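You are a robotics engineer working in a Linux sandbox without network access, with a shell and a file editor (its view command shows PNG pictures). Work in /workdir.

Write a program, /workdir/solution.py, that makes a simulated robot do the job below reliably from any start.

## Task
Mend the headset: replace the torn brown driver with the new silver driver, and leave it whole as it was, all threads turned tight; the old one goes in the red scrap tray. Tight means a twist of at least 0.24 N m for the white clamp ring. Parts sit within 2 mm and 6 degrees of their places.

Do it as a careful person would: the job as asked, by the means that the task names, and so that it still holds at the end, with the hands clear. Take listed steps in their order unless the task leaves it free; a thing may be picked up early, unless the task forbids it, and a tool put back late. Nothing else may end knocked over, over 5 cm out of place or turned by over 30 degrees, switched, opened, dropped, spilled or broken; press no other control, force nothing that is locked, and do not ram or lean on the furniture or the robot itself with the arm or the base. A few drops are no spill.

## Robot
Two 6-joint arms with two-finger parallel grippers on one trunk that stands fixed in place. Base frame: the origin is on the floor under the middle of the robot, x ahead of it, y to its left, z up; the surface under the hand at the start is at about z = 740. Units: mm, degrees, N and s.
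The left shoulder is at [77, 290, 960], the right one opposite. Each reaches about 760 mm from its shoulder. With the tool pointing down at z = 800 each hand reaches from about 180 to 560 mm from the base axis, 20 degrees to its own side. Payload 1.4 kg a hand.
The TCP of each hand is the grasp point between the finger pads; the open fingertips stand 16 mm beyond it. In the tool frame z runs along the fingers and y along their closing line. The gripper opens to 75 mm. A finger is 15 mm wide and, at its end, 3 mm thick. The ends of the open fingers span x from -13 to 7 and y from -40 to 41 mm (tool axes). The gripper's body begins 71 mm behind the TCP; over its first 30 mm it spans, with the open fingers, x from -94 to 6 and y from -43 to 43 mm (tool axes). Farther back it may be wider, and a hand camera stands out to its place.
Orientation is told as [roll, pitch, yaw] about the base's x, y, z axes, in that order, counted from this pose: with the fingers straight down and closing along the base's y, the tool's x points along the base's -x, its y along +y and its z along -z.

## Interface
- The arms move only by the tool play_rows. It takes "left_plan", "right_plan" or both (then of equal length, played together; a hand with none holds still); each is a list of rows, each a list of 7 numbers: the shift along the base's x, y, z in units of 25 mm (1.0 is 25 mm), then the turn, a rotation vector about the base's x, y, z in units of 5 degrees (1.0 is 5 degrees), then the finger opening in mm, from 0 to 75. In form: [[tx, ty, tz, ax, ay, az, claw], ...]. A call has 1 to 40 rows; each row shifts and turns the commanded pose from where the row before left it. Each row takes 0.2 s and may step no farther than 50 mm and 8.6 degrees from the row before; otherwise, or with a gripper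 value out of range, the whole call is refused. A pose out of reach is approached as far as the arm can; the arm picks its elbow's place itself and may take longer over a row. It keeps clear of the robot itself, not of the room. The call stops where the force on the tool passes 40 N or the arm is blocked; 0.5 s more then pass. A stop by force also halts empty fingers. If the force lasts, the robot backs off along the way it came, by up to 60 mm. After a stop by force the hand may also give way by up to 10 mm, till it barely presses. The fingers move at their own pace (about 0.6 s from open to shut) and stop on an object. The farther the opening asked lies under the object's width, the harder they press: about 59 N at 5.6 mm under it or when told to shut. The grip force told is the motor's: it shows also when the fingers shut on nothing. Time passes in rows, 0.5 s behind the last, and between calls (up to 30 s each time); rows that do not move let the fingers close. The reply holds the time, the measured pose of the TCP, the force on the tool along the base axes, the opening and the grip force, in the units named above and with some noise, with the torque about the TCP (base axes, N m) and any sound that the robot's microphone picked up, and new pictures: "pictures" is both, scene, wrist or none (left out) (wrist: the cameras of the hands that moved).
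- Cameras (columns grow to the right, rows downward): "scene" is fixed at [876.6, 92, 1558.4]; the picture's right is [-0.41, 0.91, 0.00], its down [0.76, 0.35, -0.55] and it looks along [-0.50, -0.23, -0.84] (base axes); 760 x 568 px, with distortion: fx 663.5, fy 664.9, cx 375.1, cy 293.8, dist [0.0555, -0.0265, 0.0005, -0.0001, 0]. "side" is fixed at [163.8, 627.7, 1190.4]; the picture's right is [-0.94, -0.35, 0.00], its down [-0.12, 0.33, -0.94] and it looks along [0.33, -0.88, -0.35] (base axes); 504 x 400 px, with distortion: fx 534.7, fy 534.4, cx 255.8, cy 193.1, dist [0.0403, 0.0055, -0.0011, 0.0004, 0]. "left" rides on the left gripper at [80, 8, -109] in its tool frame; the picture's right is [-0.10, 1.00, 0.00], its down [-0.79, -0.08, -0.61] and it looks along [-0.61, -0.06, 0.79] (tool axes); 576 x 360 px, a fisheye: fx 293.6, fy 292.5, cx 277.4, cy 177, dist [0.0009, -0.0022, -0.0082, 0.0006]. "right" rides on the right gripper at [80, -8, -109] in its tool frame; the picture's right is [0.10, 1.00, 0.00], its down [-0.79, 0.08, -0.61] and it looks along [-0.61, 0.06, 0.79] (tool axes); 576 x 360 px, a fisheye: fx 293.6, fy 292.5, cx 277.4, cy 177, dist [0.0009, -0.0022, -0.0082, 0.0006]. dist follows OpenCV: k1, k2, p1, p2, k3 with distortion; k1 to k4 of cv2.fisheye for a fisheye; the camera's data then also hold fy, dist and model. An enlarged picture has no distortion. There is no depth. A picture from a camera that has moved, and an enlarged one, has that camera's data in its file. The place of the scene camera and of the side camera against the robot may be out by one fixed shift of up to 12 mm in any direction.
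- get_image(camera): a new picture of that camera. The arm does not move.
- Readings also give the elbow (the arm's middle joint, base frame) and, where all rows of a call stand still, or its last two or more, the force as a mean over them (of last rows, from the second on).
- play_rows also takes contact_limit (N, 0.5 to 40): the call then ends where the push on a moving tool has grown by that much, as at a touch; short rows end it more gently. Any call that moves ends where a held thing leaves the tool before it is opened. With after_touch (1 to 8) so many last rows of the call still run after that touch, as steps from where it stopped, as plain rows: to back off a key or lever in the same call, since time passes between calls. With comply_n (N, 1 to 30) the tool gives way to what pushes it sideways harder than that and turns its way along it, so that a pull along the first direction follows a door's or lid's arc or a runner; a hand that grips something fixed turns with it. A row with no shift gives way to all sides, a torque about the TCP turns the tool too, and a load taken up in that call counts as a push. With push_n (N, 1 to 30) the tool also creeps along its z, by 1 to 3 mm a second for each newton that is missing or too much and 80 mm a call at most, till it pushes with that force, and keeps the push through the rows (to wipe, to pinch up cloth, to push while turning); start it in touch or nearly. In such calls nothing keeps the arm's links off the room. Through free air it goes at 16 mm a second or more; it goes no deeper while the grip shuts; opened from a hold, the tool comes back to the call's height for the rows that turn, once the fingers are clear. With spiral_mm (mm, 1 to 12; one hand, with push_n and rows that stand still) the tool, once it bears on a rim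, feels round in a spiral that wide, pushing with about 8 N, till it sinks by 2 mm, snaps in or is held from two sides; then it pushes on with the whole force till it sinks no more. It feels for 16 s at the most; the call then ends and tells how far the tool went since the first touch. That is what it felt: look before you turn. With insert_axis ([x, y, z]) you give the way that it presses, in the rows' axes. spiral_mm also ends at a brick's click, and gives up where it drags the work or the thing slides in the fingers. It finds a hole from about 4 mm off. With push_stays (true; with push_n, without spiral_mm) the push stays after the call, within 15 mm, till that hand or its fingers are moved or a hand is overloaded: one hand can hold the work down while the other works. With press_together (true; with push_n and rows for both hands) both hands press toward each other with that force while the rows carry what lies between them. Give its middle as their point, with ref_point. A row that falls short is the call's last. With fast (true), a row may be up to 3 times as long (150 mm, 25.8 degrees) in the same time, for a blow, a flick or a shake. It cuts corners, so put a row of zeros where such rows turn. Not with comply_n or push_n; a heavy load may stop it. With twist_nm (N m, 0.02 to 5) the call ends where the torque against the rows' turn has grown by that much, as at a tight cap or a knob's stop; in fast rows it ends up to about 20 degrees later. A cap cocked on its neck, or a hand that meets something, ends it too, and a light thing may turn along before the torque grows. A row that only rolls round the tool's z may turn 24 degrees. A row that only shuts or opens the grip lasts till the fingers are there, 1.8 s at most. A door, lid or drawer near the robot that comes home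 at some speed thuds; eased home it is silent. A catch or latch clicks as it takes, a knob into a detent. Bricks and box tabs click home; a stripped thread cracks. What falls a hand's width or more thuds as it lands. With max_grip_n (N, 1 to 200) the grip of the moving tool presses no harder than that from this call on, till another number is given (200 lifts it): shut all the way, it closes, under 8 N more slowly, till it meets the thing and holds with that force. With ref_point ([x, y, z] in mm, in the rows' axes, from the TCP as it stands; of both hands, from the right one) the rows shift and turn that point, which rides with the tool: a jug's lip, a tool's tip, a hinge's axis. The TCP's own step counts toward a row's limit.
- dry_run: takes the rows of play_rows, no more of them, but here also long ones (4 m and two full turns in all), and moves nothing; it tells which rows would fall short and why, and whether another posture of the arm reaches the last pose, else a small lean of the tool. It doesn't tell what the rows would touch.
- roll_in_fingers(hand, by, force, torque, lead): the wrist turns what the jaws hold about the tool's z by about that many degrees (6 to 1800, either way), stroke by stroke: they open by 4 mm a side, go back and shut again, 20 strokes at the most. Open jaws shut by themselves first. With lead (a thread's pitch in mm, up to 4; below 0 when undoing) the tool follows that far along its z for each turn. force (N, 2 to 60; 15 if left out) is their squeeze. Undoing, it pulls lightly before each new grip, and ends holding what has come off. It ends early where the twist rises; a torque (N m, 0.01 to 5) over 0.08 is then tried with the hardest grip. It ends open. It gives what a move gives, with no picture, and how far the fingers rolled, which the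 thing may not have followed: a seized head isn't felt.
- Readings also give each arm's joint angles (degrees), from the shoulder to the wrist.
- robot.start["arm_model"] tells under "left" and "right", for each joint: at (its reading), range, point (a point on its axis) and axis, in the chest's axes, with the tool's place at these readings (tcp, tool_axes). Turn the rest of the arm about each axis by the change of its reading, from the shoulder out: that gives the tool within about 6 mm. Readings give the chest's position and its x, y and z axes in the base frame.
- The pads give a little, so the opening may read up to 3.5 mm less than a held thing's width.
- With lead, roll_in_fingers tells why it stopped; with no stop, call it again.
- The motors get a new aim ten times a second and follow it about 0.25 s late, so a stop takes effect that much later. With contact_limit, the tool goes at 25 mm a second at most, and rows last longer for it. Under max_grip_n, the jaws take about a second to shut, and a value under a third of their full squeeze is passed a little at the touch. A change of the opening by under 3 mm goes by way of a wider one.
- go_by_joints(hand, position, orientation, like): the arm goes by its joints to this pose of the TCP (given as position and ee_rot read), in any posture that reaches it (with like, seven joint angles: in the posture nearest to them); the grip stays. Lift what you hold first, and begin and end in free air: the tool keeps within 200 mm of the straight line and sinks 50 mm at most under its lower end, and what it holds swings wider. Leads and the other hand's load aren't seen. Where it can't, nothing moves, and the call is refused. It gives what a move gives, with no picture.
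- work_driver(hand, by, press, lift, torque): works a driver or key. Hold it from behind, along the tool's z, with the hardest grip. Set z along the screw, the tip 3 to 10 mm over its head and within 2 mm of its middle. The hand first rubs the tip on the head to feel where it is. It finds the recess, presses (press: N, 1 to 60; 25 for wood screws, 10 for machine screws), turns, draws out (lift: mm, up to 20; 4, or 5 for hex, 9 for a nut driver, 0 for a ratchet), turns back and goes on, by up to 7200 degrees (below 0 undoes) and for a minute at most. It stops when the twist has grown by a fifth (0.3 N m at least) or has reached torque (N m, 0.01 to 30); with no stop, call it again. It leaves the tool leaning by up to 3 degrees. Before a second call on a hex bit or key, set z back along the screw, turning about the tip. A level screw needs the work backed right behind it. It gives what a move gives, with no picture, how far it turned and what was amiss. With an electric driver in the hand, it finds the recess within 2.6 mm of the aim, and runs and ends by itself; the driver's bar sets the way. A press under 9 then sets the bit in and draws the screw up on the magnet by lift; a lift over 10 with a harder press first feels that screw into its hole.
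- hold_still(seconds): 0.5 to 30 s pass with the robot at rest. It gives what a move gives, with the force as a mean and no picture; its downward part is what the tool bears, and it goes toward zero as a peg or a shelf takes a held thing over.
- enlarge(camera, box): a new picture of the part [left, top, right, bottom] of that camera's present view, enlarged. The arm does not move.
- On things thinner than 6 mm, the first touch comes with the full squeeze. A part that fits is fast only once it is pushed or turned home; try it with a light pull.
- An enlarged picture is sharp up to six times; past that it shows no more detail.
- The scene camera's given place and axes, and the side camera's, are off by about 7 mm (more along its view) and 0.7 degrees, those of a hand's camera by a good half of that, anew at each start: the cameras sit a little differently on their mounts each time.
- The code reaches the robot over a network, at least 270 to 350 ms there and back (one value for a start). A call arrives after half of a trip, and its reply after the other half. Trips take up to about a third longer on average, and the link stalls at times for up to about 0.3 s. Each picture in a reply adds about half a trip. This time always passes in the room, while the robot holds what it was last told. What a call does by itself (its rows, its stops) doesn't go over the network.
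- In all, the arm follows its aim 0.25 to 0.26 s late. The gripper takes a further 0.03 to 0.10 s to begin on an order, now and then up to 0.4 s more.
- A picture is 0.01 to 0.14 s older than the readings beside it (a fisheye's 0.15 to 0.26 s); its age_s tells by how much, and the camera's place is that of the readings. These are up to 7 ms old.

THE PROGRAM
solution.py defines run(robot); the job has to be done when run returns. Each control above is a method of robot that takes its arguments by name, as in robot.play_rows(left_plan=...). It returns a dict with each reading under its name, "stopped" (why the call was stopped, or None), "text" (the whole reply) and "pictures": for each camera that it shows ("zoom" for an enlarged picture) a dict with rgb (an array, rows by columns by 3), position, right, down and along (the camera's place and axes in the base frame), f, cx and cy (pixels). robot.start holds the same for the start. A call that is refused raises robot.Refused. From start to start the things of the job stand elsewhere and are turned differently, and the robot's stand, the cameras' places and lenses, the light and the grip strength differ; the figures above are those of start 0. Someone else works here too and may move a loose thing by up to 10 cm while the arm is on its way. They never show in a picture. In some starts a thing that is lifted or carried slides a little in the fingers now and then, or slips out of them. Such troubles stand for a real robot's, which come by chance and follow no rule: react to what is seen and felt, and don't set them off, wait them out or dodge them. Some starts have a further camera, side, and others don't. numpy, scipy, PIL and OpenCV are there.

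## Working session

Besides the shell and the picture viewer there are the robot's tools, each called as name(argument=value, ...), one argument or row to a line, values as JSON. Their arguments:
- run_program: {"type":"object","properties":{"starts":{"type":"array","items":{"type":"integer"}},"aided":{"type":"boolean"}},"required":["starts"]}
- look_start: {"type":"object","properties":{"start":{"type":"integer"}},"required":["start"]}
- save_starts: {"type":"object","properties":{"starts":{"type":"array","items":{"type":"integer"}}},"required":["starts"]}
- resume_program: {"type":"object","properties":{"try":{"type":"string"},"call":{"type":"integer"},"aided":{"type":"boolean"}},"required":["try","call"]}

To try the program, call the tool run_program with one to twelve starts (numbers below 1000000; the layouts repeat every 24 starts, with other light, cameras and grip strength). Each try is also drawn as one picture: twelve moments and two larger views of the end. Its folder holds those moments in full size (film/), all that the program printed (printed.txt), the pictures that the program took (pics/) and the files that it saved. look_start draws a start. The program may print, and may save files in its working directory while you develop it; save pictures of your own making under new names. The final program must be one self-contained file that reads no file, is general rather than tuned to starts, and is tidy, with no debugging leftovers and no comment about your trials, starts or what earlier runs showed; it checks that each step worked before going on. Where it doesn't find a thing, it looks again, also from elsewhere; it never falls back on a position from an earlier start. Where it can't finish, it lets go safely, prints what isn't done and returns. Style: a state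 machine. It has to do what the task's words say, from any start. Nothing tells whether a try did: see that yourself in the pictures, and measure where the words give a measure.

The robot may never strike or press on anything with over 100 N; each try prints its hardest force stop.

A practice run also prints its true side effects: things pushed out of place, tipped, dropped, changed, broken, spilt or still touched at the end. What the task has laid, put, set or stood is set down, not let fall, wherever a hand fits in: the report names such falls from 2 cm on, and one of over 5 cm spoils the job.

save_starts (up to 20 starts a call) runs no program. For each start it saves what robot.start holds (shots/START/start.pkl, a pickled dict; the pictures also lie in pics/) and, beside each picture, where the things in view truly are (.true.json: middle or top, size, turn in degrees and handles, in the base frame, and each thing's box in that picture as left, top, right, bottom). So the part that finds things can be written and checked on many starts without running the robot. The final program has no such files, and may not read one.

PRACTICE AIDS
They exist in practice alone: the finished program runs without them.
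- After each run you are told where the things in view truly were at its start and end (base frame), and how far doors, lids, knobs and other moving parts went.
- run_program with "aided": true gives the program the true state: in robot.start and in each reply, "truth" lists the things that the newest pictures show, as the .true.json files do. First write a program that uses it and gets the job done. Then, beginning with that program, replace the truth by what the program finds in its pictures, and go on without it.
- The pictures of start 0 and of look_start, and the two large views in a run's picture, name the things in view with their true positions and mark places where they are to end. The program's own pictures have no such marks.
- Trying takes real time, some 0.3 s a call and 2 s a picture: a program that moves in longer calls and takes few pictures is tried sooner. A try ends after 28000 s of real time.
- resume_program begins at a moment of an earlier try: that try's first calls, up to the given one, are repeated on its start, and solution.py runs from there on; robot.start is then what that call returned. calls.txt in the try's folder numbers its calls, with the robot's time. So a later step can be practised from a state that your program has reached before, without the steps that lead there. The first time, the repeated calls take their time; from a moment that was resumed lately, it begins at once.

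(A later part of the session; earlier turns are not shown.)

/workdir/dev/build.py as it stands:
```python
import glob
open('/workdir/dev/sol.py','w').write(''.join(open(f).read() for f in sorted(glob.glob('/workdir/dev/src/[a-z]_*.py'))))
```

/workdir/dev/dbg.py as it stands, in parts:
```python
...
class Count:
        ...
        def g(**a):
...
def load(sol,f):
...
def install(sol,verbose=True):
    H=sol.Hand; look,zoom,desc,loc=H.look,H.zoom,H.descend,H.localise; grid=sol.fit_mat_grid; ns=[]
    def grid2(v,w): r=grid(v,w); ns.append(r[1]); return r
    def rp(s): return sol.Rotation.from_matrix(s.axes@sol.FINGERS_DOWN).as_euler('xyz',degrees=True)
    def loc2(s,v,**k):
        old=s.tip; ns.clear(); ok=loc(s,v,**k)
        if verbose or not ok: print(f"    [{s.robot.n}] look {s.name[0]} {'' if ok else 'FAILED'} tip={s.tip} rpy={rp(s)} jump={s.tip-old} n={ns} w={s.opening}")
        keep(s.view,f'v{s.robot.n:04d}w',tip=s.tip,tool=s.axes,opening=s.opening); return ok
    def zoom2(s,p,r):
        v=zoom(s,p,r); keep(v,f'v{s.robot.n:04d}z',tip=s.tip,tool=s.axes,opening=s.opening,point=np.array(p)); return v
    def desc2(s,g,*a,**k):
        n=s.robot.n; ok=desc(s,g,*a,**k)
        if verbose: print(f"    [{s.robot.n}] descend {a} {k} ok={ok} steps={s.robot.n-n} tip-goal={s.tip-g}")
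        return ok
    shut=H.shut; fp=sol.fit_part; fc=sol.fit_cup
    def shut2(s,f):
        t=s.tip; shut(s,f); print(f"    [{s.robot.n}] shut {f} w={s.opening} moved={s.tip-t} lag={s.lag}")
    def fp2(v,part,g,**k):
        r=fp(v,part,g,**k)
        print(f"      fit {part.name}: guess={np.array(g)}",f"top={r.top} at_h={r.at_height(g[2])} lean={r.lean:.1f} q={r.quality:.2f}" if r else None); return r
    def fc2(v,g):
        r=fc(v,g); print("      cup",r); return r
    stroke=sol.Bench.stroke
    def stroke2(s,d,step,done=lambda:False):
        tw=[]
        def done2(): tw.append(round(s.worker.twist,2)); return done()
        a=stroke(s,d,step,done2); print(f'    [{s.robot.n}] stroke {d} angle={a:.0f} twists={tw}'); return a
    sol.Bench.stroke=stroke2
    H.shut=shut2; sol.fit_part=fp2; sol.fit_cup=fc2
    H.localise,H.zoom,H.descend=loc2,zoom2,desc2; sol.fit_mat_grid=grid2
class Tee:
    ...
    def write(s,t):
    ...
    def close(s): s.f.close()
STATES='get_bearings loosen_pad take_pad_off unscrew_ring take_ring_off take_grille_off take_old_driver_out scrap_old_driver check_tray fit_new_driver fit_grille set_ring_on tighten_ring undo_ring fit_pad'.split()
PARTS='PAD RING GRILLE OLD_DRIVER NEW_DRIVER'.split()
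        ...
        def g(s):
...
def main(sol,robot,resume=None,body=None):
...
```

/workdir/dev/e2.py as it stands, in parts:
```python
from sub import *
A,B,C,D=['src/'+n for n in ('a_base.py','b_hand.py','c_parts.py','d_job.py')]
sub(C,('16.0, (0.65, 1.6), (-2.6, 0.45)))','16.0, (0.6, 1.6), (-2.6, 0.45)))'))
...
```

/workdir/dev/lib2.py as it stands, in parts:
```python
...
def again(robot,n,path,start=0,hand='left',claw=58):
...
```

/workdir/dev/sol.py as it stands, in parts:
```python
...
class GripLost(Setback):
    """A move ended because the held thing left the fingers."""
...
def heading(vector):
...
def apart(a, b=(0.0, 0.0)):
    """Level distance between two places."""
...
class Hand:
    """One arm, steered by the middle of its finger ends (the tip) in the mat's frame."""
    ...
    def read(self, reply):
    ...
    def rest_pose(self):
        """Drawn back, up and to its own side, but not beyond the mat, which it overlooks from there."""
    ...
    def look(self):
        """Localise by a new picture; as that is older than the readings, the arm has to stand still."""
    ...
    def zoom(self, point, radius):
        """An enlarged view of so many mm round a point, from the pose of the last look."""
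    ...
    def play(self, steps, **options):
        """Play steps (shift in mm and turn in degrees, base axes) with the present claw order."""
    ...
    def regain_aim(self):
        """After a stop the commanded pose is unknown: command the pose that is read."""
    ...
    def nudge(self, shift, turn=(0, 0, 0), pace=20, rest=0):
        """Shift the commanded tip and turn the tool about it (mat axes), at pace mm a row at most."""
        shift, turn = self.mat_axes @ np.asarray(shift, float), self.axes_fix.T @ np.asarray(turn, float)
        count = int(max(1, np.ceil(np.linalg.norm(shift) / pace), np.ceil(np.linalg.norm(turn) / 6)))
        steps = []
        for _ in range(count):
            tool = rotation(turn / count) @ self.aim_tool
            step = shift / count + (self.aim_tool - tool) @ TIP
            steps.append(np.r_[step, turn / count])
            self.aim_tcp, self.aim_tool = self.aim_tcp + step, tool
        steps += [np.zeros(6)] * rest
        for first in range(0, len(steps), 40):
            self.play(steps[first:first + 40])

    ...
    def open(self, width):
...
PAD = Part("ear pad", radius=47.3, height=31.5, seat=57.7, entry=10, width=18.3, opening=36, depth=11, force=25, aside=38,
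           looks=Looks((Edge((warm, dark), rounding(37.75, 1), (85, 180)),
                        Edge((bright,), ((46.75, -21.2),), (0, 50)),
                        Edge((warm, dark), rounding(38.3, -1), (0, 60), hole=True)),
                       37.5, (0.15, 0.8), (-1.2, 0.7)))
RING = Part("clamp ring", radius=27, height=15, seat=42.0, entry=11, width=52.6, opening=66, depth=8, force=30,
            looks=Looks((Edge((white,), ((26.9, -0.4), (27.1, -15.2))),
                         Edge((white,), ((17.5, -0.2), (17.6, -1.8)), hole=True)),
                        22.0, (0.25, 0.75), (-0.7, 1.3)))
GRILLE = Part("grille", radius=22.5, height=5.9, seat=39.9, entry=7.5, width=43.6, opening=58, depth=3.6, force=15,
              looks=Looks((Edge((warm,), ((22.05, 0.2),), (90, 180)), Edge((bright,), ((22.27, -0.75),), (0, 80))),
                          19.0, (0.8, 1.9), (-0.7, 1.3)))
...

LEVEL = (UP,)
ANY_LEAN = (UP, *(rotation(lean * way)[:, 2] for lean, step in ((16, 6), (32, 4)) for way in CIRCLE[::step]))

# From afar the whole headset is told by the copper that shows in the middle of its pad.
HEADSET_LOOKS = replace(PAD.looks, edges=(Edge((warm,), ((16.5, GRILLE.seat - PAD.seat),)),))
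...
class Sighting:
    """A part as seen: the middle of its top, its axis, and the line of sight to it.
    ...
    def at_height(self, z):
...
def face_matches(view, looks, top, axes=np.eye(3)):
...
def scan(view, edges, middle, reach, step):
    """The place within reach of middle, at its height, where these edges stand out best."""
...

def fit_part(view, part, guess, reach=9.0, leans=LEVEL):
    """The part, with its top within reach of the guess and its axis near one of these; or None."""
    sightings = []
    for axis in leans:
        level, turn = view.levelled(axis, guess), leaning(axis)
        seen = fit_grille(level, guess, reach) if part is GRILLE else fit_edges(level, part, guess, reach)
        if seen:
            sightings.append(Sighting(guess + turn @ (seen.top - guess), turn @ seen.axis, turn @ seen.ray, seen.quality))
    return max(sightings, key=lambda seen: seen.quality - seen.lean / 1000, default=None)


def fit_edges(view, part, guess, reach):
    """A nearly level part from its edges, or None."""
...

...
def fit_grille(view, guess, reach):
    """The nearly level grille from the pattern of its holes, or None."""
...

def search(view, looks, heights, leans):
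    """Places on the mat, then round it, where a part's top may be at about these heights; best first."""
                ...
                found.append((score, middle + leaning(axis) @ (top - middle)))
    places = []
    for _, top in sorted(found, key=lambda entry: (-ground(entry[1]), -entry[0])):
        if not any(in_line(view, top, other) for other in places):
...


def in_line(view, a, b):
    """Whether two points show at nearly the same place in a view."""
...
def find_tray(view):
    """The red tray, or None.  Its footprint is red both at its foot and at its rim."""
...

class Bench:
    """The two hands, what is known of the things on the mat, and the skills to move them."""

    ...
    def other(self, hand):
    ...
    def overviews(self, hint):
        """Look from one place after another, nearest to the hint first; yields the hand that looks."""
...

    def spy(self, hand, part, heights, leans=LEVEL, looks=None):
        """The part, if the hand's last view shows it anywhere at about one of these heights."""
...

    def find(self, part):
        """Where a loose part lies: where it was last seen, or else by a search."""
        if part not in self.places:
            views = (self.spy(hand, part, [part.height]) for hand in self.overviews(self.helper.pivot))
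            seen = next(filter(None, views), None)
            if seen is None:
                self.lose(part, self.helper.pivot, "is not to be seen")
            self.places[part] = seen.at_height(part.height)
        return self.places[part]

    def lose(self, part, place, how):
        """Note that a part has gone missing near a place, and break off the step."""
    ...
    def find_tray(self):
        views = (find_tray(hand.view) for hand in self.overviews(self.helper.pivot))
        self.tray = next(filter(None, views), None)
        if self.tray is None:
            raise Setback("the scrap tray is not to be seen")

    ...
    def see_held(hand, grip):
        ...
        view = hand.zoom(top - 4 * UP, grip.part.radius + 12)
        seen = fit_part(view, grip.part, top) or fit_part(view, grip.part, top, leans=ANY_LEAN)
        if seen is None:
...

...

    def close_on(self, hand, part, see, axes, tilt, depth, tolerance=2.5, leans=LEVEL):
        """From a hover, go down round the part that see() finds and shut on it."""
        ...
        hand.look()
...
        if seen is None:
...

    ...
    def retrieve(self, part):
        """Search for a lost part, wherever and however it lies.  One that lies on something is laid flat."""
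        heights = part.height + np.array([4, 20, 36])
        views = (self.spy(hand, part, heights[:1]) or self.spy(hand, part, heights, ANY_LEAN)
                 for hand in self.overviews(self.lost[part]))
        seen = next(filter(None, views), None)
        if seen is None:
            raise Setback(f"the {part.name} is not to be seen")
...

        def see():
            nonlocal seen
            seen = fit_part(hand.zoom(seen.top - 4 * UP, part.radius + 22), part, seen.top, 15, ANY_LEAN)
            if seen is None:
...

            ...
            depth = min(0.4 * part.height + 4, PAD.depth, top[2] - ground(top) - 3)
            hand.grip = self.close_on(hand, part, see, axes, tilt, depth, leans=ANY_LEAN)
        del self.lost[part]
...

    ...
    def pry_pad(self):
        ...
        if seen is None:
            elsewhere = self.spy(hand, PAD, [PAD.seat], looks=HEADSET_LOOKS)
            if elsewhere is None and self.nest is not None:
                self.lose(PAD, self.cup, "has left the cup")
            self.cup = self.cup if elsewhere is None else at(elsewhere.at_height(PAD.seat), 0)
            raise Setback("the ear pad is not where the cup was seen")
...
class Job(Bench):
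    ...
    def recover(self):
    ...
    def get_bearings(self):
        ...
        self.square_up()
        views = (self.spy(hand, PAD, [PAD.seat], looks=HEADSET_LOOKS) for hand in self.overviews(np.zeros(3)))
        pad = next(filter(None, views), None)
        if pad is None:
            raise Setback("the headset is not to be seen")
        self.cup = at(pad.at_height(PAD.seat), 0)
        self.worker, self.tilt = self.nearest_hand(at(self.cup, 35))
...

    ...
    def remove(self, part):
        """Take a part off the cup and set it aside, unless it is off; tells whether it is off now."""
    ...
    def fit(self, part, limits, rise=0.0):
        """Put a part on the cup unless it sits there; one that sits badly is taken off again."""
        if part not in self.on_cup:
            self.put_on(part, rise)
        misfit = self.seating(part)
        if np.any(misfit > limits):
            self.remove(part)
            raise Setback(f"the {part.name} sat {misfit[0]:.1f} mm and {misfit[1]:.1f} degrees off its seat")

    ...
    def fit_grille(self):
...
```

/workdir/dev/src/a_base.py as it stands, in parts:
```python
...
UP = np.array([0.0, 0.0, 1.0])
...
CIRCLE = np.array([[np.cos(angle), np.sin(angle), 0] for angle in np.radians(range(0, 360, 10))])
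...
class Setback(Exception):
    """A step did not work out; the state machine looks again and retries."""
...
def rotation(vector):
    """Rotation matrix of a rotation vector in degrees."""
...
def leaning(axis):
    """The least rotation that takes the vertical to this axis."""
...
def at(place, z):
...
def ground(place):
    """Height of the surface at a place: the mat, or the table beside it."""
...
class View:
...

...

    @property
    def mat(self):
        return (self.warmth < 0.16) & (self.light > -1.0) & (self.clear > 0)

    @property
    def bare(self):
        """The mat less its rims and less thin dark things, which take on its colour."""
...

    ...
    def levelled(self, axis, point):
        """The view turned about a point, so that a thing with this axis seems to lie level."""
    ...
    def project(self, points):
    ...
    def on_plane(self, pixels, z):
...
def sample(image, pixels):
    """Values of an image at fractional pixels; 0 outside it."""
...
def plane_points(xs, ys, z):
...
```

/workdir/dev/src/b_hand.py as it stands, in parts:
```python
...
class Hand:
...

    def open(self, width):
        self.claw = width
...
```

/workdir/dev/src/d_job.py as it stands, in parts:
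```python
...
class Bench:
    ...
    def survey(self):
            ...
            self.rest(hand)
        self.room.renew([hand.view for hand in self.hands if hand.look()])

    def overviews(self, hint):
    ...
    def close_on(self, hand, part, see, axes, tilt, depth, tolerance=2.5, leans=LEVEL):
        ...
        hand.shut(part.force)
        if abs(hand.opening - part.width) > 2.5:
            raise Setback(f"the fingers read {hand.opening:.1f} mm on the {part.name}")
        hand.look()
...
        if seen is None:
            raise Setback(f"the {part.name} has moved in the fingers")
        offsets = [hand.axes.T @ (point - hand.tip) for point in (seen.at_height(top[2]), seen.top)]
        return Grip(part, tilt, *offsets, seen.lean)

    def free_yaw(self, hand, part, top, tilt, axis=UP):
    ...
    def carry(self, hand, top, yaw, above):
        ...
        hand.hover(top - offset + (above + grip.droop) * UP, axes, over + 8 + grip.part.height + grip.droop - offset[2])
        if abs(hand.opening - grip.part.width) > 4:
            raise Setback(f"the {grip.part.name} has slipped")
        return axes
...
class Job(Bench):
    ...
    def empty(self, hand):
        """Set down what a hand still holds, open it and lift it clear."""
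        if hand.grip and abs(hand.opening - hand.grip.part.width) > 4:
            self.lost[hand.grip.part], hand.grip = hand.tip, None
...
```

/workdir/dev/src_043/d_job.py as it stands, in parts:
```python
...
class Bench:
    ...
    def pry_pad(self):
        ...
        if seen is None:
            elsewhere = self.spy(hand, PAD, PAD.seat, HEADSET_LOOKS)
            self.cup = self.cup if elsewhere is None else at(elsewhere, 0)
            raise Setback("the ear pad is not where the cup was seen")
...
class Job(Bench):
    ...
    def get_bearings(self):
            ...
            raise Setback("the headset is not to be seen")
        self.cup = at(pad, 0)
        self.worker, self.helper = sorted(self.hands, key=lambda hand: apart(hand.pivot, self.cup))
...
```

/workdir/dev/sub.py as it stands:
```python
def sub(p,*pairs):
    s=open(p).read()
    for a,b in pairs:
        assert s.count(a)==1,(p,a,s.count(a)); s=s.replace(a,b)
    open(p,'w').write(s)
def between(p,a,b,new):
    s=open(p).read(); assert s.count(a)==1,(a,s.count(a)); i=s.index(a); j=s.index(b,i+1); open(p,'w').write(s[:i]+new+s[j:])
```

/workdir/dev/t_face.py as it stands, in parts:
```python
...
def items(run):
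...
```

```bash
cd /workdir/dev; python3 - <<'EOF'
from sub import *
D='src/d_job.py'
sub(D,('''        if np.any(misfit > limits):
            self.remove(part)
            raise''','''        if np.any(misfit > limits) and (self.remove(part) or part is not RING):
            raise'''),
('''one that sits badly is taken off again."""''','''one that sits badly is taken off again.

        A ring that does not come off has taken the thread, and is judged when it has been tightened.
        """'''))
sub('dbg.py',("STATES='get_bearings ","STATES='recover get_bearings "),
('''    def fp2(v,part,g,**k):
        r=fp(v,part,g,**k)
        print(f"      fit {part.name}: guess={np.array(g)}",f"top={r.top} at_h={r.at_height(g[2])} lean={r.lean:.1f} q={r.quality:.2f}" if r else None); return r''',
'''    def fp2(v,part,g,*a,**k):
        r=fp(v,part,g,*a,**k); anyl=len(k.get('leans',a[1] if len(a)>1 else ()))>1
        print(f"      fit{'*'*anyl} {part.name}: guess={np.array(g)}",f"top={r.top} at_h={r.at_height(g[2])} lean={r.lean:.1f}{f'@{sol.heading(r.axis):.0f}'*(r.lean>4)} q={r.quality:.2f}" if r else None); return r'''),
('''    H.shut=shut2;''','''    def look2(s):
        n=s.robot.n; r=look(s)
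        if s.robot.n>n+1: print(f'    [{s.robot.n}] relook x{s.robot.n-n}')
        return r
    H.look=look2
    H.shut=shut2;'''))
open('dbg.py','a').write('''
def inject(sol,p,seed=None):
    """practice only: let the held part go at a random point of a carry"""
    rng=np.random.default_rng(seed); play=sol.Hand.play
    def play2(s,steps,**o):
        if s.grip and s.claw==0 and len(steps)>=4 and sol.apart(np.sum(steps,0))>50 and rng.random()<p:
            k=int(rng.integers(0,max(1,len(steps)-3))); st=steps[:k+4]; part=s.grip.part
            rows=[[*(x[:3]/25).tolist(),*(x[3:]/5).tolist(),0.0 if i<k else part.width+12] for i,x in enumerate(st)]
            s.read(s.robot.play_rows(**{f'{s.name}_plan':rows})); s.regain_aim(); s.claw=0
            r=play(s,[np.zeros(6)]*6,pictures='both')
            names={'ear pad':'pad','clamp ring':'ring','grille':'grille','torn driver':'driver','new driver':'driver'}
            print(f'  INJECTED drop of {part.name} in row {k}/{len(steps)} at call {s.robot.n}')
            for t in r.get('truth') or []:
                if names[part.name] in t['name']: print('    TRUTH',{k:v for k,v in t.items() if k not in('box','handles')})
            raise sol.GripLost('injected')
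        return play(s,steps,**o)
    sol.Hand.play=play2
''')
EOF
python3 build.py; python3 - <<'EOF'
import json,glob
t=json.load(open(glob.glob('/workdir/shots/0/pics/*scene.true.json')[0]))
for x in (t if isinstance(t,list) else t.get('things',t)): print(str(x)[:260])
EOF
nproc; cat > t_stray.py <<'EOF'
import sol,dbg,sys,time,numpy as np
np.set_printoptions(precision=1,suppress=True)
part=getattr(sol,sys.argv[1])
for f in sys.argv[2:]:
    v=dbg.load(sol,f'/workdir/runs/{f}.pkl'); t=time.time()
    if f.endswith('w'):
        H=part.height+np.array([4,20,36])
        print(f,'level',sol.search(v,part.looks,H[:1],sol.LEVEL)[:4]); print('   any',sol.search(v,part.looks,H,sol.ANY_LEAN)[:5],f'{time.time()-t:.1f}s')
    else:
        r=sol.fit_part(v,part,v.info['point'],15,sol.ANY_LEAN); print(f,v.info['point'],r and (r.top,round(r.lean),round(sol.heading(r.axis)),round(r.quality,2)),f'{time.time()-t:.1f}s')
EOF
python3 t_stray.py GRILLE 043_start31/v07{07,09,14,23}w; python3 t_stray.py PAD 043_start32/v00{76,81}w
```

```text
{'name': 'new silver driver', 'centre': [424.0, -84.0, 760.0], 'size': [40.0, 40.0, 16.0], 'yaw': -74.0, 'tilt': 0, 'foot_top_z': [752.0, 768.0], 'box': [376, 313, 404, 340]}
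{'name': 'copper grille', 'centre': [497.0, 95.0, 789.0], 'size': [45.0, 45.0, 6.0], 'yaw': -90.0, 'tilt': 0, 'foot_top_z': [786.0, 792.0], 'box': [486, 400, 514, 425]}
{'name': 'white clamp ring', 'centre': [497.0, 95.0, 787.0], 'size': [54.0, 53.0, 15.0], 'yaw': -90.0, 'tilt': 0, 'foot_top_z': [779.0, 794.0], 'box': [477, 392, 522, 433]}
{'name': 'grey ear pad', 'centre': [497.0, 95.0, 793.0], 'size': [95.0, 93.0, 29.0], 'yaw': -90.0, 'tilt': 0, 'foot_top_z': [778.0, 807.0], 'box': [461, 375, 540, 453]}
{'name': 'torn brown driver', 'centre': [497.0, 95.0, 783.0], 'size': [40.0, 40.0, 16.0], 'yaw': -90.0, 'tilt': 0, 'foot_top_z': [774.0, 791.0], 'box': [488, 402, 511, 424]}
{'name': 'scrap', 'top': [395.0, -215.0, 756.0], 'size': [104.0, 79.0], 'yaw': -90.0}
{'name': 'one-ear headset', 'centre': [437.0, 97.0, 768.0], 'size': [275.0, 212.0, 33.0], 'yaw': -90.0, 'tilt': 0, 'foot_top_z': [752.0, 785.0], 'box': [408, 298, 619, 456]}
{'name': 'red scrap tray', 'centre': [395.0, -215.0, 763.0], 'size': [110.0, 85.0, 22.0], 'yaw': -90.0, 'tilt': 0, 'foot_top_z': [752.0, 774.0], 'box': [270, 242, 360, 316]}
{'name': 'teal work board', 'centre': [435.0, 65.0, 756.0], 'size': [800.0, 320.0, 32.0], 'yaw': -90.0, 'tilt': 0, 'foot_top_z': [740.0, 772.0], 'box': [171, 202, 772, 591]}
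2
043_start31/v0707w level [array([ -40. , -265. ,    9.9]), array([ -80. , -195. ,    9.9])]
   any [array([ -73.7, -205.8,    4.6]), array([ -57.5, -213. ,   38.5]), array([ -12.5, -296.2,   -3.3]), array([ -50.8, -172.9,   35.6]), array([  -6.7, -252.4,    9. ])] 69.6s
043_start31/v0709w level [array([ -40. , -240. ,    9.9]), array([ -40. , -190. ,    9.9]), array([  32.5, -237.5,    9.9])]
   any [array([ -76.9, -184.9,    7.7]), array([ -65. , -258.2,   46.7]), array([ -52.5, -210.6,   30. ]), array([  11.2, -258.4,   29.2]), array([ -32. , -210.3,   38. ])] 76.1s
043_start31/v0714w level [array([  35. , -257.5,    9.9]), array([ -40. , -260. ,    9.9]), array([  35. , -205. ,    9.9]), array([ -80. , -195. ,    9.9])]
   any [array([ -65.2, -217.4,   43.3]), array([ -78.5, -194.4,   14.1]), array([ -15.3, -212.3,   43.2]), array([  27.5, -199. ,   16.8]), array([   2.9, -212.2,   45.5])] 55.1s
043_start31/v0723w level [array([  30. , -205. ,    9.9]), array([ -80. , -195. ,    9.9]), array([ -45. , -260. ,    9.9]), array([ -37.5, -202.5,    9.9])]
   any [array([ -80. , -201.4,   -0.2]), array([ -53. , -226.1,   31.2]), array([   9. , -178.2,   33.9]), array([ -12.2, -215.7,   39.2]), array([ -56.6, -195.7,   26. ])] 50.6s
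043_start32/v0076w level [array([57.5, 35. , 35.5]), array([47.5, 52.5, 35.5]), array([187.5, 252.5,  35.5])]
   any [array([67.5, 37.5, 35.6]), array([60. , 22.6, 34.8]), array([30.2, 55.1, 65.9]), array([53.4,  4.1, 16.8]), array([43.9, 63.1, 38.6])] 64.0s
043_start32/v0081w level [array([60. , 35. , 35.5]), array([ -12.5, -317.5,   35.5]), array([47.5, 67.5, 35.5]), array([37.5, 42.5, 35.5])]
   any [array([ 47.8, -97.2,  34. ]), array([50. , 75. , 67.5]), array([60. , 25. , 35.5]), array([62.5, 65. , 67.5]), array([20.1, 67.5, 51.2])] 81.1s
```

```bash
cd /workdir/dev; cat > e3.py <<'EOF'
from sub import *
A,B,C,D=['src/'+n for n in ('a_base.py','b_hand.py','c_parts.py','d_job.py')]
sub(C,('''LEVEL = (UP,)
ANY_LEAN = (UP, *(rotation(lean * way)[:, 2] for lean, step in ((16, 6), (32, 4)) for way in CIRCLE[::step]))
''','''# How a part that has fallen may lie: its axis, and how far its top is raised by what is under it.
STRAY_AXES = [UP] + [rotation(lean * way)[:, 2] for lean, step in ((16, 6), (32, 4)) for way in CIRCLE[::step]]
STRAY_RISES = np.array([2, 18, 34])
'''))
between(C,'def fit_part(view','def fit_edges','''def fit_part(view, part, guess, reach=9.0, axis=UP):
    """The part, with its top within reach of the guess and its axis near this one; or None."""
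    level, turn = view.levelled(axis, guess), leaning(axis)
    seen = fit_grille(level, guess, reach) if part is GRILLE else fit_edges(level, part, guess, reach)
    return seen and Sighting(guess + turn @ (seen.top - guess), turn @ seen.axis, turn @ seen.ray, seen.quality)


def fit_stray(view, part, guess, reach=18.0):
    """The part near the line of sight to the guess, at any lean and on whatever it lies; or None."""
    trials = []
    for middle in (view.on_plane(view.project(guess), z) for z in guess[2] + np.array([-16, 0, 16])):
        for axis in STRAY_AXES:
            level = view.levelled(axis, middle)
            score, top = scan(level, part.looks.edges, middle, reach, 2)
            if face_matches(level, part.looks, top):
                trials.append((score, middle + leaning(axis) @ (top - middle), axis))
    sightings = [fit_part(view, part, top, 3, axis) for _, top, axis in sorted(trials, key=lambda trial: -trial[0])[:10]]
    possible = [seen for seen in sightings if seen and -5 < seen.top[2] - ground(seen.top) - part.height < 55]
    return max(possible, key=lambda seen: seen.quality - seen.lean / 1000, default=None)


''')
between(C,'def search(view','    places = []\n    for _, top','''def search(view, looks, heights):
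    """Places on the mat, then round it, where a part's top may be at about these heights; best first."""
    found = []
    tiles = [plane_points(np.arange(-175, 176, 50), np.arange(-425, 426, 50), z).reshape(-1, 3) for z in heights]
    for middle in np.vstack(tiles):
        pixels = view.project(middle + plane_points(*[np.arange(-30, 31, 6)] * 2, 0))
        if sample((view.clear > 0) & ~view.mat, pixels).mean() > 0.04:
            score, top = scan(view, looks.edges, middle, 25, 2.5)
            if score > 0.25 and face_matches(view, looks, top):
                found.append((score, top))
''')
between(D,'    def spy(self','    def find(self','''    def candidates(self, hand, part, heights, looks=None):
        """Where the hand's last view may show a part, other than where other parts are known to lie."""
        others = [top for other, top in self.places.items() if other is not part]
        return [place for place in search(hand.view, looks or part.looks, heights)
                if not any(in_line(hand.view, place, other) for other in others)]

    def spy(self, hand, part, z, looks=None):
        """The part's top, if the hand's last view shows it level anywhere at about this height."""
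        for place in self.candidates(hand, part, [z], looks)[:3]:
            seen = fit_part(hand.zoom(place, part.radius + 25), part, place)
            if seen and abs(seen.top[2] - z) < 20 and seen.lean < 8:
                return seen.at_height(z)
        return None

    def spy_stray(self, hand, part):
        """A lost part, however it lies, if the hand's last view shows it; the nearer places are tried first."""
        places = self.candidates(hand, part, part.height + STRAY_RISES)
        places = [place for place in places if apart(place, self.lost[part]) < 130][:4] + places[:4]
        sightings = (fit_stray(hand.zoom(np.array(place), part.radius + 30), part, np.array(place))
                     for place in dict.fromkeys(map(tuple, places)))
        return next((seen for seen in sightings if seen and seen.quality > 0.65), None)

''')
sub(D,
('''            views = (self.spy(hand, part, [part.height]) for hand in self.overviews(self.helper.pivot))
            seen = next(filter(None, views), None)
            if seen is None:
                self.lose(part, self.helper.pivot, "is not to be seen")
            self.places[part] = seen.at_height(part.height)
''','''            top = first(self.spy(hand, part, part.height) for hand in self.overviews(self.helper.pivot))
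            if top is None:
                self.lose(part, np.zeros(3), "is not to be seen")
            self.places[part] = top
'''),
('''        views = (find_tray(hand.view) for hand in self.overviews(self.helper.pivot))
        self.tray = next(filter(None, views), None)
''','''        self.tray = first(find_tray(hand.view) for hand in self.overviews(self.helper.pivot))
'''),
('''fit_part(view, grip.part, top) or fit_part(view, grip.part, top, leans=ANY_LEAN)''','''fit_part(view, grip.part, top) or fit_stray(view, grip.part, top, 10)'''),
('''tolerance=2.5, leans=LEVEL):''','''tolerance=2.5, fit=fit_part):'''),
('''        seen = fit_part(hand.zoom(top - 4 * UP, part.radius + 12), part, top, leans=leans)''','''        seen = fit(hand.zoom(top - 4 * UP, part.radius + 12), part, top, 9)'''),
('''        heights = part.height + np.array([4, 20, 36])
        views = (self.spy(hand, part, heights[:1]) or self.spy(hand, part, heights, ANY_LEAN)
                 for hand in self.overviews(self.lost[part]))
        seen = next(filter(None, views), None)
''','''        seen = first(self.spy_stray(hand, part) for hand in self.overviews(self.lost[part]))
'''),
('''fit_part(hand.zoom(seen.top - 4 * UP, part.radius + 22), part, seen.top, 15, ANY_LEAN)''','''fit_stray(hand.zoom(seen.top - 4 * UP, part.radius + 22), part, seen.top)'''),
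('''tilt, depth, leans=ANY_LEAN)''','''tilt, depth, fit=fit_stray)'''),
('''self.spy(hand, PAD, [PAD.seat], looks=HEADSET_LOOKS)
            if''','''self.spy(hand, PAD, PAD.seat, HEADSET_LOOKS)
            if'''),
('''at(elsewhere.at_height(PAD.seat), 0)''','''at(elsewhere, 0)'''),
('''        views = (self.spy(hand, PAD, [PAD.seat], looks=HEADSET_LOOKS) for hand in self.overviews(np.zeros(3)))
        pad = next(filter(None, views), None)
''','''        pad = first(self.spy(hand, PAD, PAD.seat, HEADSET_LOOKS) for hand in self.overviews(np.zeros(3)))
'''),
('''at(pad.at_height(PAD.seat), 0)''','''at(pad, 0)'''),
('''class Bench:
''','''def first(results):
    """The first of these results that is not None; the later ones are not worked out."""
    return next((result for result in results if result is not None), None)


class Bench:
'''),
)
sub(B,('''        for first in range(0, len(steps), 40):
            self.play(steps[first:first + 40])''','''        for start in range(0, len(steps), 40):
            self.play(steps[start:start + 40])'''))
sub('dbg.py',('''        r=fp(v,part,g,*a,**k); anyl=len(k.get('leans',a[1] if len(a)>1 else ()))>1
        print(f"      fit{'*'*anyl} {part.name}: guess''','''        r=fp(v,part,g,*a,**k)
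        if len(a)<2: show('',part,g,r)
        return r
    fs=sol.fit_stray
    def fs2(v,part,g,*a):
        t=time.time(); r=fs(v,part,g,*a); show(f'* {time.time()-t:.0f}s',part,g,r); return r
    sol.fit_stray=fs2; sol.Bench.close_on.__defaults__=(2.5,fp2)
    def show(tag,part,g,r):
        print(f"      fit{tag} {part.name}: guess'''),('''q={r.quality:.2f}" if r else None); return r''','''q={r.quality:.2f}" if r else None)'''))
EOF
python3 e3.py && python3 build.py && cat > ../solution.py <<'EOF'
import sys; sys.path.insert(0,'/workdir/dev')
import sol,dbg,numpy as np
from collections import Counter
def body(job):
    job.on_cup={sol.RING,sol.GRILLE,sol.OLD_DRIVER}; job.places={}; job.lost={sol.PAD:job.worker.tip}; job.tray=None
    job.tries=Counter(); job.interrupted=None
    for h in job.hands: h.keep_off=job.other(h).rest_pose()[0]; h.reach_known={}
    job.recover()
    print(job.places)
def run(robot): dbg.main(sol,robot,resume=('043_start32',73),body=body)
EOF
```

```text
(no output)
```

resume_program(
  try="043_start32",
  call=73,
)

```text
start 32: the program ran to its end; ended at 193 s after 53 calls; force stops 0; side effects: none; picture: runs/044_start32/film.png
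truly, at the start (base frame, mm): new silver driver middle [425.0, -32.0, 760.0], turned 88.0 degrees; copper grille middle [447.0, 145.0, 789.0], turned -90.0 degrees; white clamp ring middle [447.0, 145.0, 787.0], turned -90.0 degrees; grey ear pad middle [447.0, 145.0, 793.0], turned -90.0 degrees; torn brown driver middle [447.0, 145.0, 783.0], turned -90.0 degrees; scrap top [345.0, -165.0, 756.0], turned -90.0 degrees; red scrap tray middle [345.0, -165.0, 763.0], turned -90.0 degrees; one-ear headset middle [387.0, 148.0, 768.0], turned -90.0 degrees; teal work board middle [385.0, 115.0, 756.0], turned -90.0 degrees; headset leaflet middle [682.0, 179.0, 873.0], turned -92.0 degrees
truly, at the end (base frame, mm): new silver driver middle [425.0, -32.0, 760.0], turned 88.0 degrees; copper grille middle [448.0, 145.0, 789.0], turned -93.0 degrees; white clamp ring middle [447.0, 144.0, 787.0], turned -90.0 degrees; grey ear pad middle [331.0, 229.0, 767.0], turned -30.0 degrees; torn brown driver middle [448.0, 145.0, 783.0], turned -92.0 degrees; scrap top [345.0, -165.0, 756.0], turned -90.0 degrees; one-ear headset middle [388.0, 148.0, 768.0], turned -91.0 degrees; teal work board middle [385.0, 115.0, 756.0], turned -90.0 degrees; red scrap tray middle [345.0, -165.0, 763.0], turned -90.0 degrees; headset leaflet middle [682.0, 179.0, 873.0], turned -92.0 degrees
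{Part(name='ear pad', radius=47.3, height=31.5, seat=57.7, entry=10, width=18.3, opening=36, depth=11, force=25, looks=Looks(edges=(Edge(measures=(<function warm at 0x7fd2c3c99a80>, <function dark at 0x7fd2c3c9b6a0>), circles=((np.float64(37.75), np.float64(0.0)), (np.float64(39.39965768783584), np.float64(-0.1443263463840238)), (np.float64(40.99919136159385), np.float64(-0.5729201025338699)), (np.float64(42.5), np.float64(-1.2727586640478323)), (np.float64(43.85648229202212), np.float64(-2.222577790369709)), (np.float64(45.02742220963029), np.float64(-3.393517707977876)), (np.float64(45.977241335952165), np.float64(-4.749999999999999)), (np.float64(46.67707989746613), np.float64(-6.250808638406146)), (np.float64(47.10567365361598), np.float64(-7.850342312164161)), (np.float64(47.25), np.float64(-9.499999999999998))), arc=(85, 180), hole=False), Edge(measures=(<function bright at 0x7fd2c3c9b600>,), circles=((46.75, -21.2),), arc=(0, 50), hole=False), Edge(measures=(<function warm at 0x7fd2c3c99a80>, <function dark at 0x7fd2c3c9b6a0>), circles=((np.float64(38.3), np.float64(0.0)), (np.float64(36.650342312164156), np.float64(-0.1443263463840238)), (np.float64(35.050808638406146), np.float64(-0.5729201025338699)), (np.float64(33.55), np.float64(-1.2727586640478323)), (np.float64(32.193517707977875), np.float64(-2.222577790369709)), (np.float64(31.022577790369706), np.float64(-3.393517707977876)), (np.float64(30.072758664047832), np.float64(-4.749999999999999)), (np.float64(29.372920102533868), np.float64(-6.250808638406146)), (np.float64(28.94432634638402), np.float64(-7.850342312164161)), (np.float64(28.799999999999997), np.float64(-9.499999999999998))), arc=(0, 60), hole=True)), face_radius=37.5, face_warmth=(0.15, 0.8), face_light=(-1.2, 0.7), fine_edges=()), aside=38):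 array([-74.9, 116.3,  31.5])}
```

```bash
cd /workdir/dev; cut -c1-170 ../runs/044_start32/log.txt | head -40 | sed 's/^ *//; s/  */ /g; s/\[ /[/g'
cat > ../solution.py <<'EOF'
import sys; sys.path.insert(0,'/workdir/dev')
import sol,dbg
dbg.inject(sol,0.45)
def run(robot): dbg.main(sol,robot)
EOF
```

```text
== recover at call 73, t=102.3, real 02:57:48
[77] look l tip=[-95.5 264.5 210.7] rpy=[-0.6 -11.8 -10. ] jump=[3.3 1.4 0.6] n=[605, 598] w=74.9
fit* 3s ear pad: guess=[35. 57.5 49.5] top=[30.1 68.2 56. ] at_h=[35.7 62.6 49.5] lean=25.8@127 q=0.75
[81] look l tip=[44.1 106. 94.7] rpy=[0.2 -12.4 -17.7] jump=[-0.2 1.7 -0.2] n=[387] w=36.4
fit* 2s ear pad: guess=[30.1 68.2 56. ] top=[30.6 72.3 53.8] at_h=[29.4 73.4 56. ] lean=38.6@111 q=0.64
[85] look l tip=[68.5 85.8 94.3] rpy=[1.1 -12.2 -66.8] jump=[0.3 -2.4 2.9] n=[233] w=36.4
fit* 3s ear pad: guess=[30.6 72.3 53.8] top=[29. 69.2 52.8] at_h=[29. 70. 53.8] lean=36.0@129 q=0.64
[93] descend () {'above': 20} ok=True steps=6 tip-goal=[-0.7 -0. 19.3]
[94] look l tip=[64.3 82.3 61. ] rpy=[0.1 -12.1 -67.5] jump=[0.5 -0.2 -0. ] n=[215] w=36.4
fit* 3s ear pad: guess=[29. 69.2 52.8] top=[30.7 68.5 53.2] at_h=[30.7 68.1 52.8] lean=32.4@125 q=0.76
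[96] descend () {'above': 14.5} ok=True steps=1 tip-goal=[-1.3 -0.1 15.1]
[102] descend () {'stall': 3} ok=True steps=6 tip-goal=[-0.7 -0.3 -0.8]
[107] shut 25 w=20.5 moved=[0. -0.3 0.1] lag=[0.7 1.5 1.6]
[108] look l tip=[65.1 81.7 41.3] rpy=[-0.1 -12. -67.8] jump=[-0.6 -1.3 -0.1] n=[188] w=20.5
fit* 2s ear pad: guess=[30.7 68.5 53.2] top=[31.1 66.3 54.7] at_h=[31.1 64.4 53.2] lean=31.2@122 q=0.83
[114] look l tip=[-68.6 155.7 65.3] rpy=[-0.2 -12.7 -15.6] jump=[0.2 2.8 -2.6] n=[515] w=20.6
[118] descend () {'above': 9} ok=True steps=2 tip-goal=[1.6 -1.2 10.1]
[119] look l tip=[-67.9 153.2 52.8] rpy=[0.1 -11.8 -14.5] jump=[-0.3 0.8 0.1] n=[515] w=20.5
[123] descend () {'stall': 4} ok=True steps=4 tip-goal=[0.6 0.5 -0.1]
{Part(name='ear pad', radius=47.3, height=31.5, seat=57.7, entry=10, width=18.3, opening=36, depth=11, force=25, looks=Looks(edges=(Edge(measures=(<function warm at 0x7fd
```

```bash
cd /workdir/dev; cat > e4.py <<'EOF'
from sub import *
A,B,C,D=['src/'+n for n in ('a_base.py','b_hand.py','c_parts.py','d_job.py')]
sub(D,
('''        if abs(hand.opening - part.width) > 2.5:
            raise Setback(f"the fingers read {hand.opening:.1f} mm on the {part.name}")
        hand.look()
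''','''        hand.look()
'''),
('''            raise Setback(f"the {part.name} has moved in the fingers")
''','''            raise Setback(f"the {part.name} has moved in the fingers")
        if abs(hand.opening - part.width) > 2.5 + 0.1 * seen.lean:
            raise Setback(f"the fingers read {hand.opening:.1f} mm on the {part.name}")
'''),
('''        if abs(hand.opening - grip.part.width) > 4:
            raise Setback(f"the {grip.part.name} has slipped")''','''        if not hand.holds:
            raise Setback(f"the {grip.part.name} has slipped")'''),
('''        if hand.grip and abs(hand.opening - hand.grip.part.width) > 4:''','''        if hand.grip and not hand.holds:'''),
)
sub(B,('''    def open(self, width):''','''    @property
    def holds(self):
        """Whether the part that was gripped still keeps the fingers apart."""
        return self.opening > self.grip.part.width - 6

    def open(self, width):'''))
EOF
python3 e4.py && python3 build.py; sed -i 's/0.45/0.35/' ../solution.py; cat ../solution.py
```

```text
import sys; sys.path.insert(0,'/workdir/dev')
import sol,dbg
dbg.inject(sol,0.35)
def run(robot): dbg.main(sol,robot)
```

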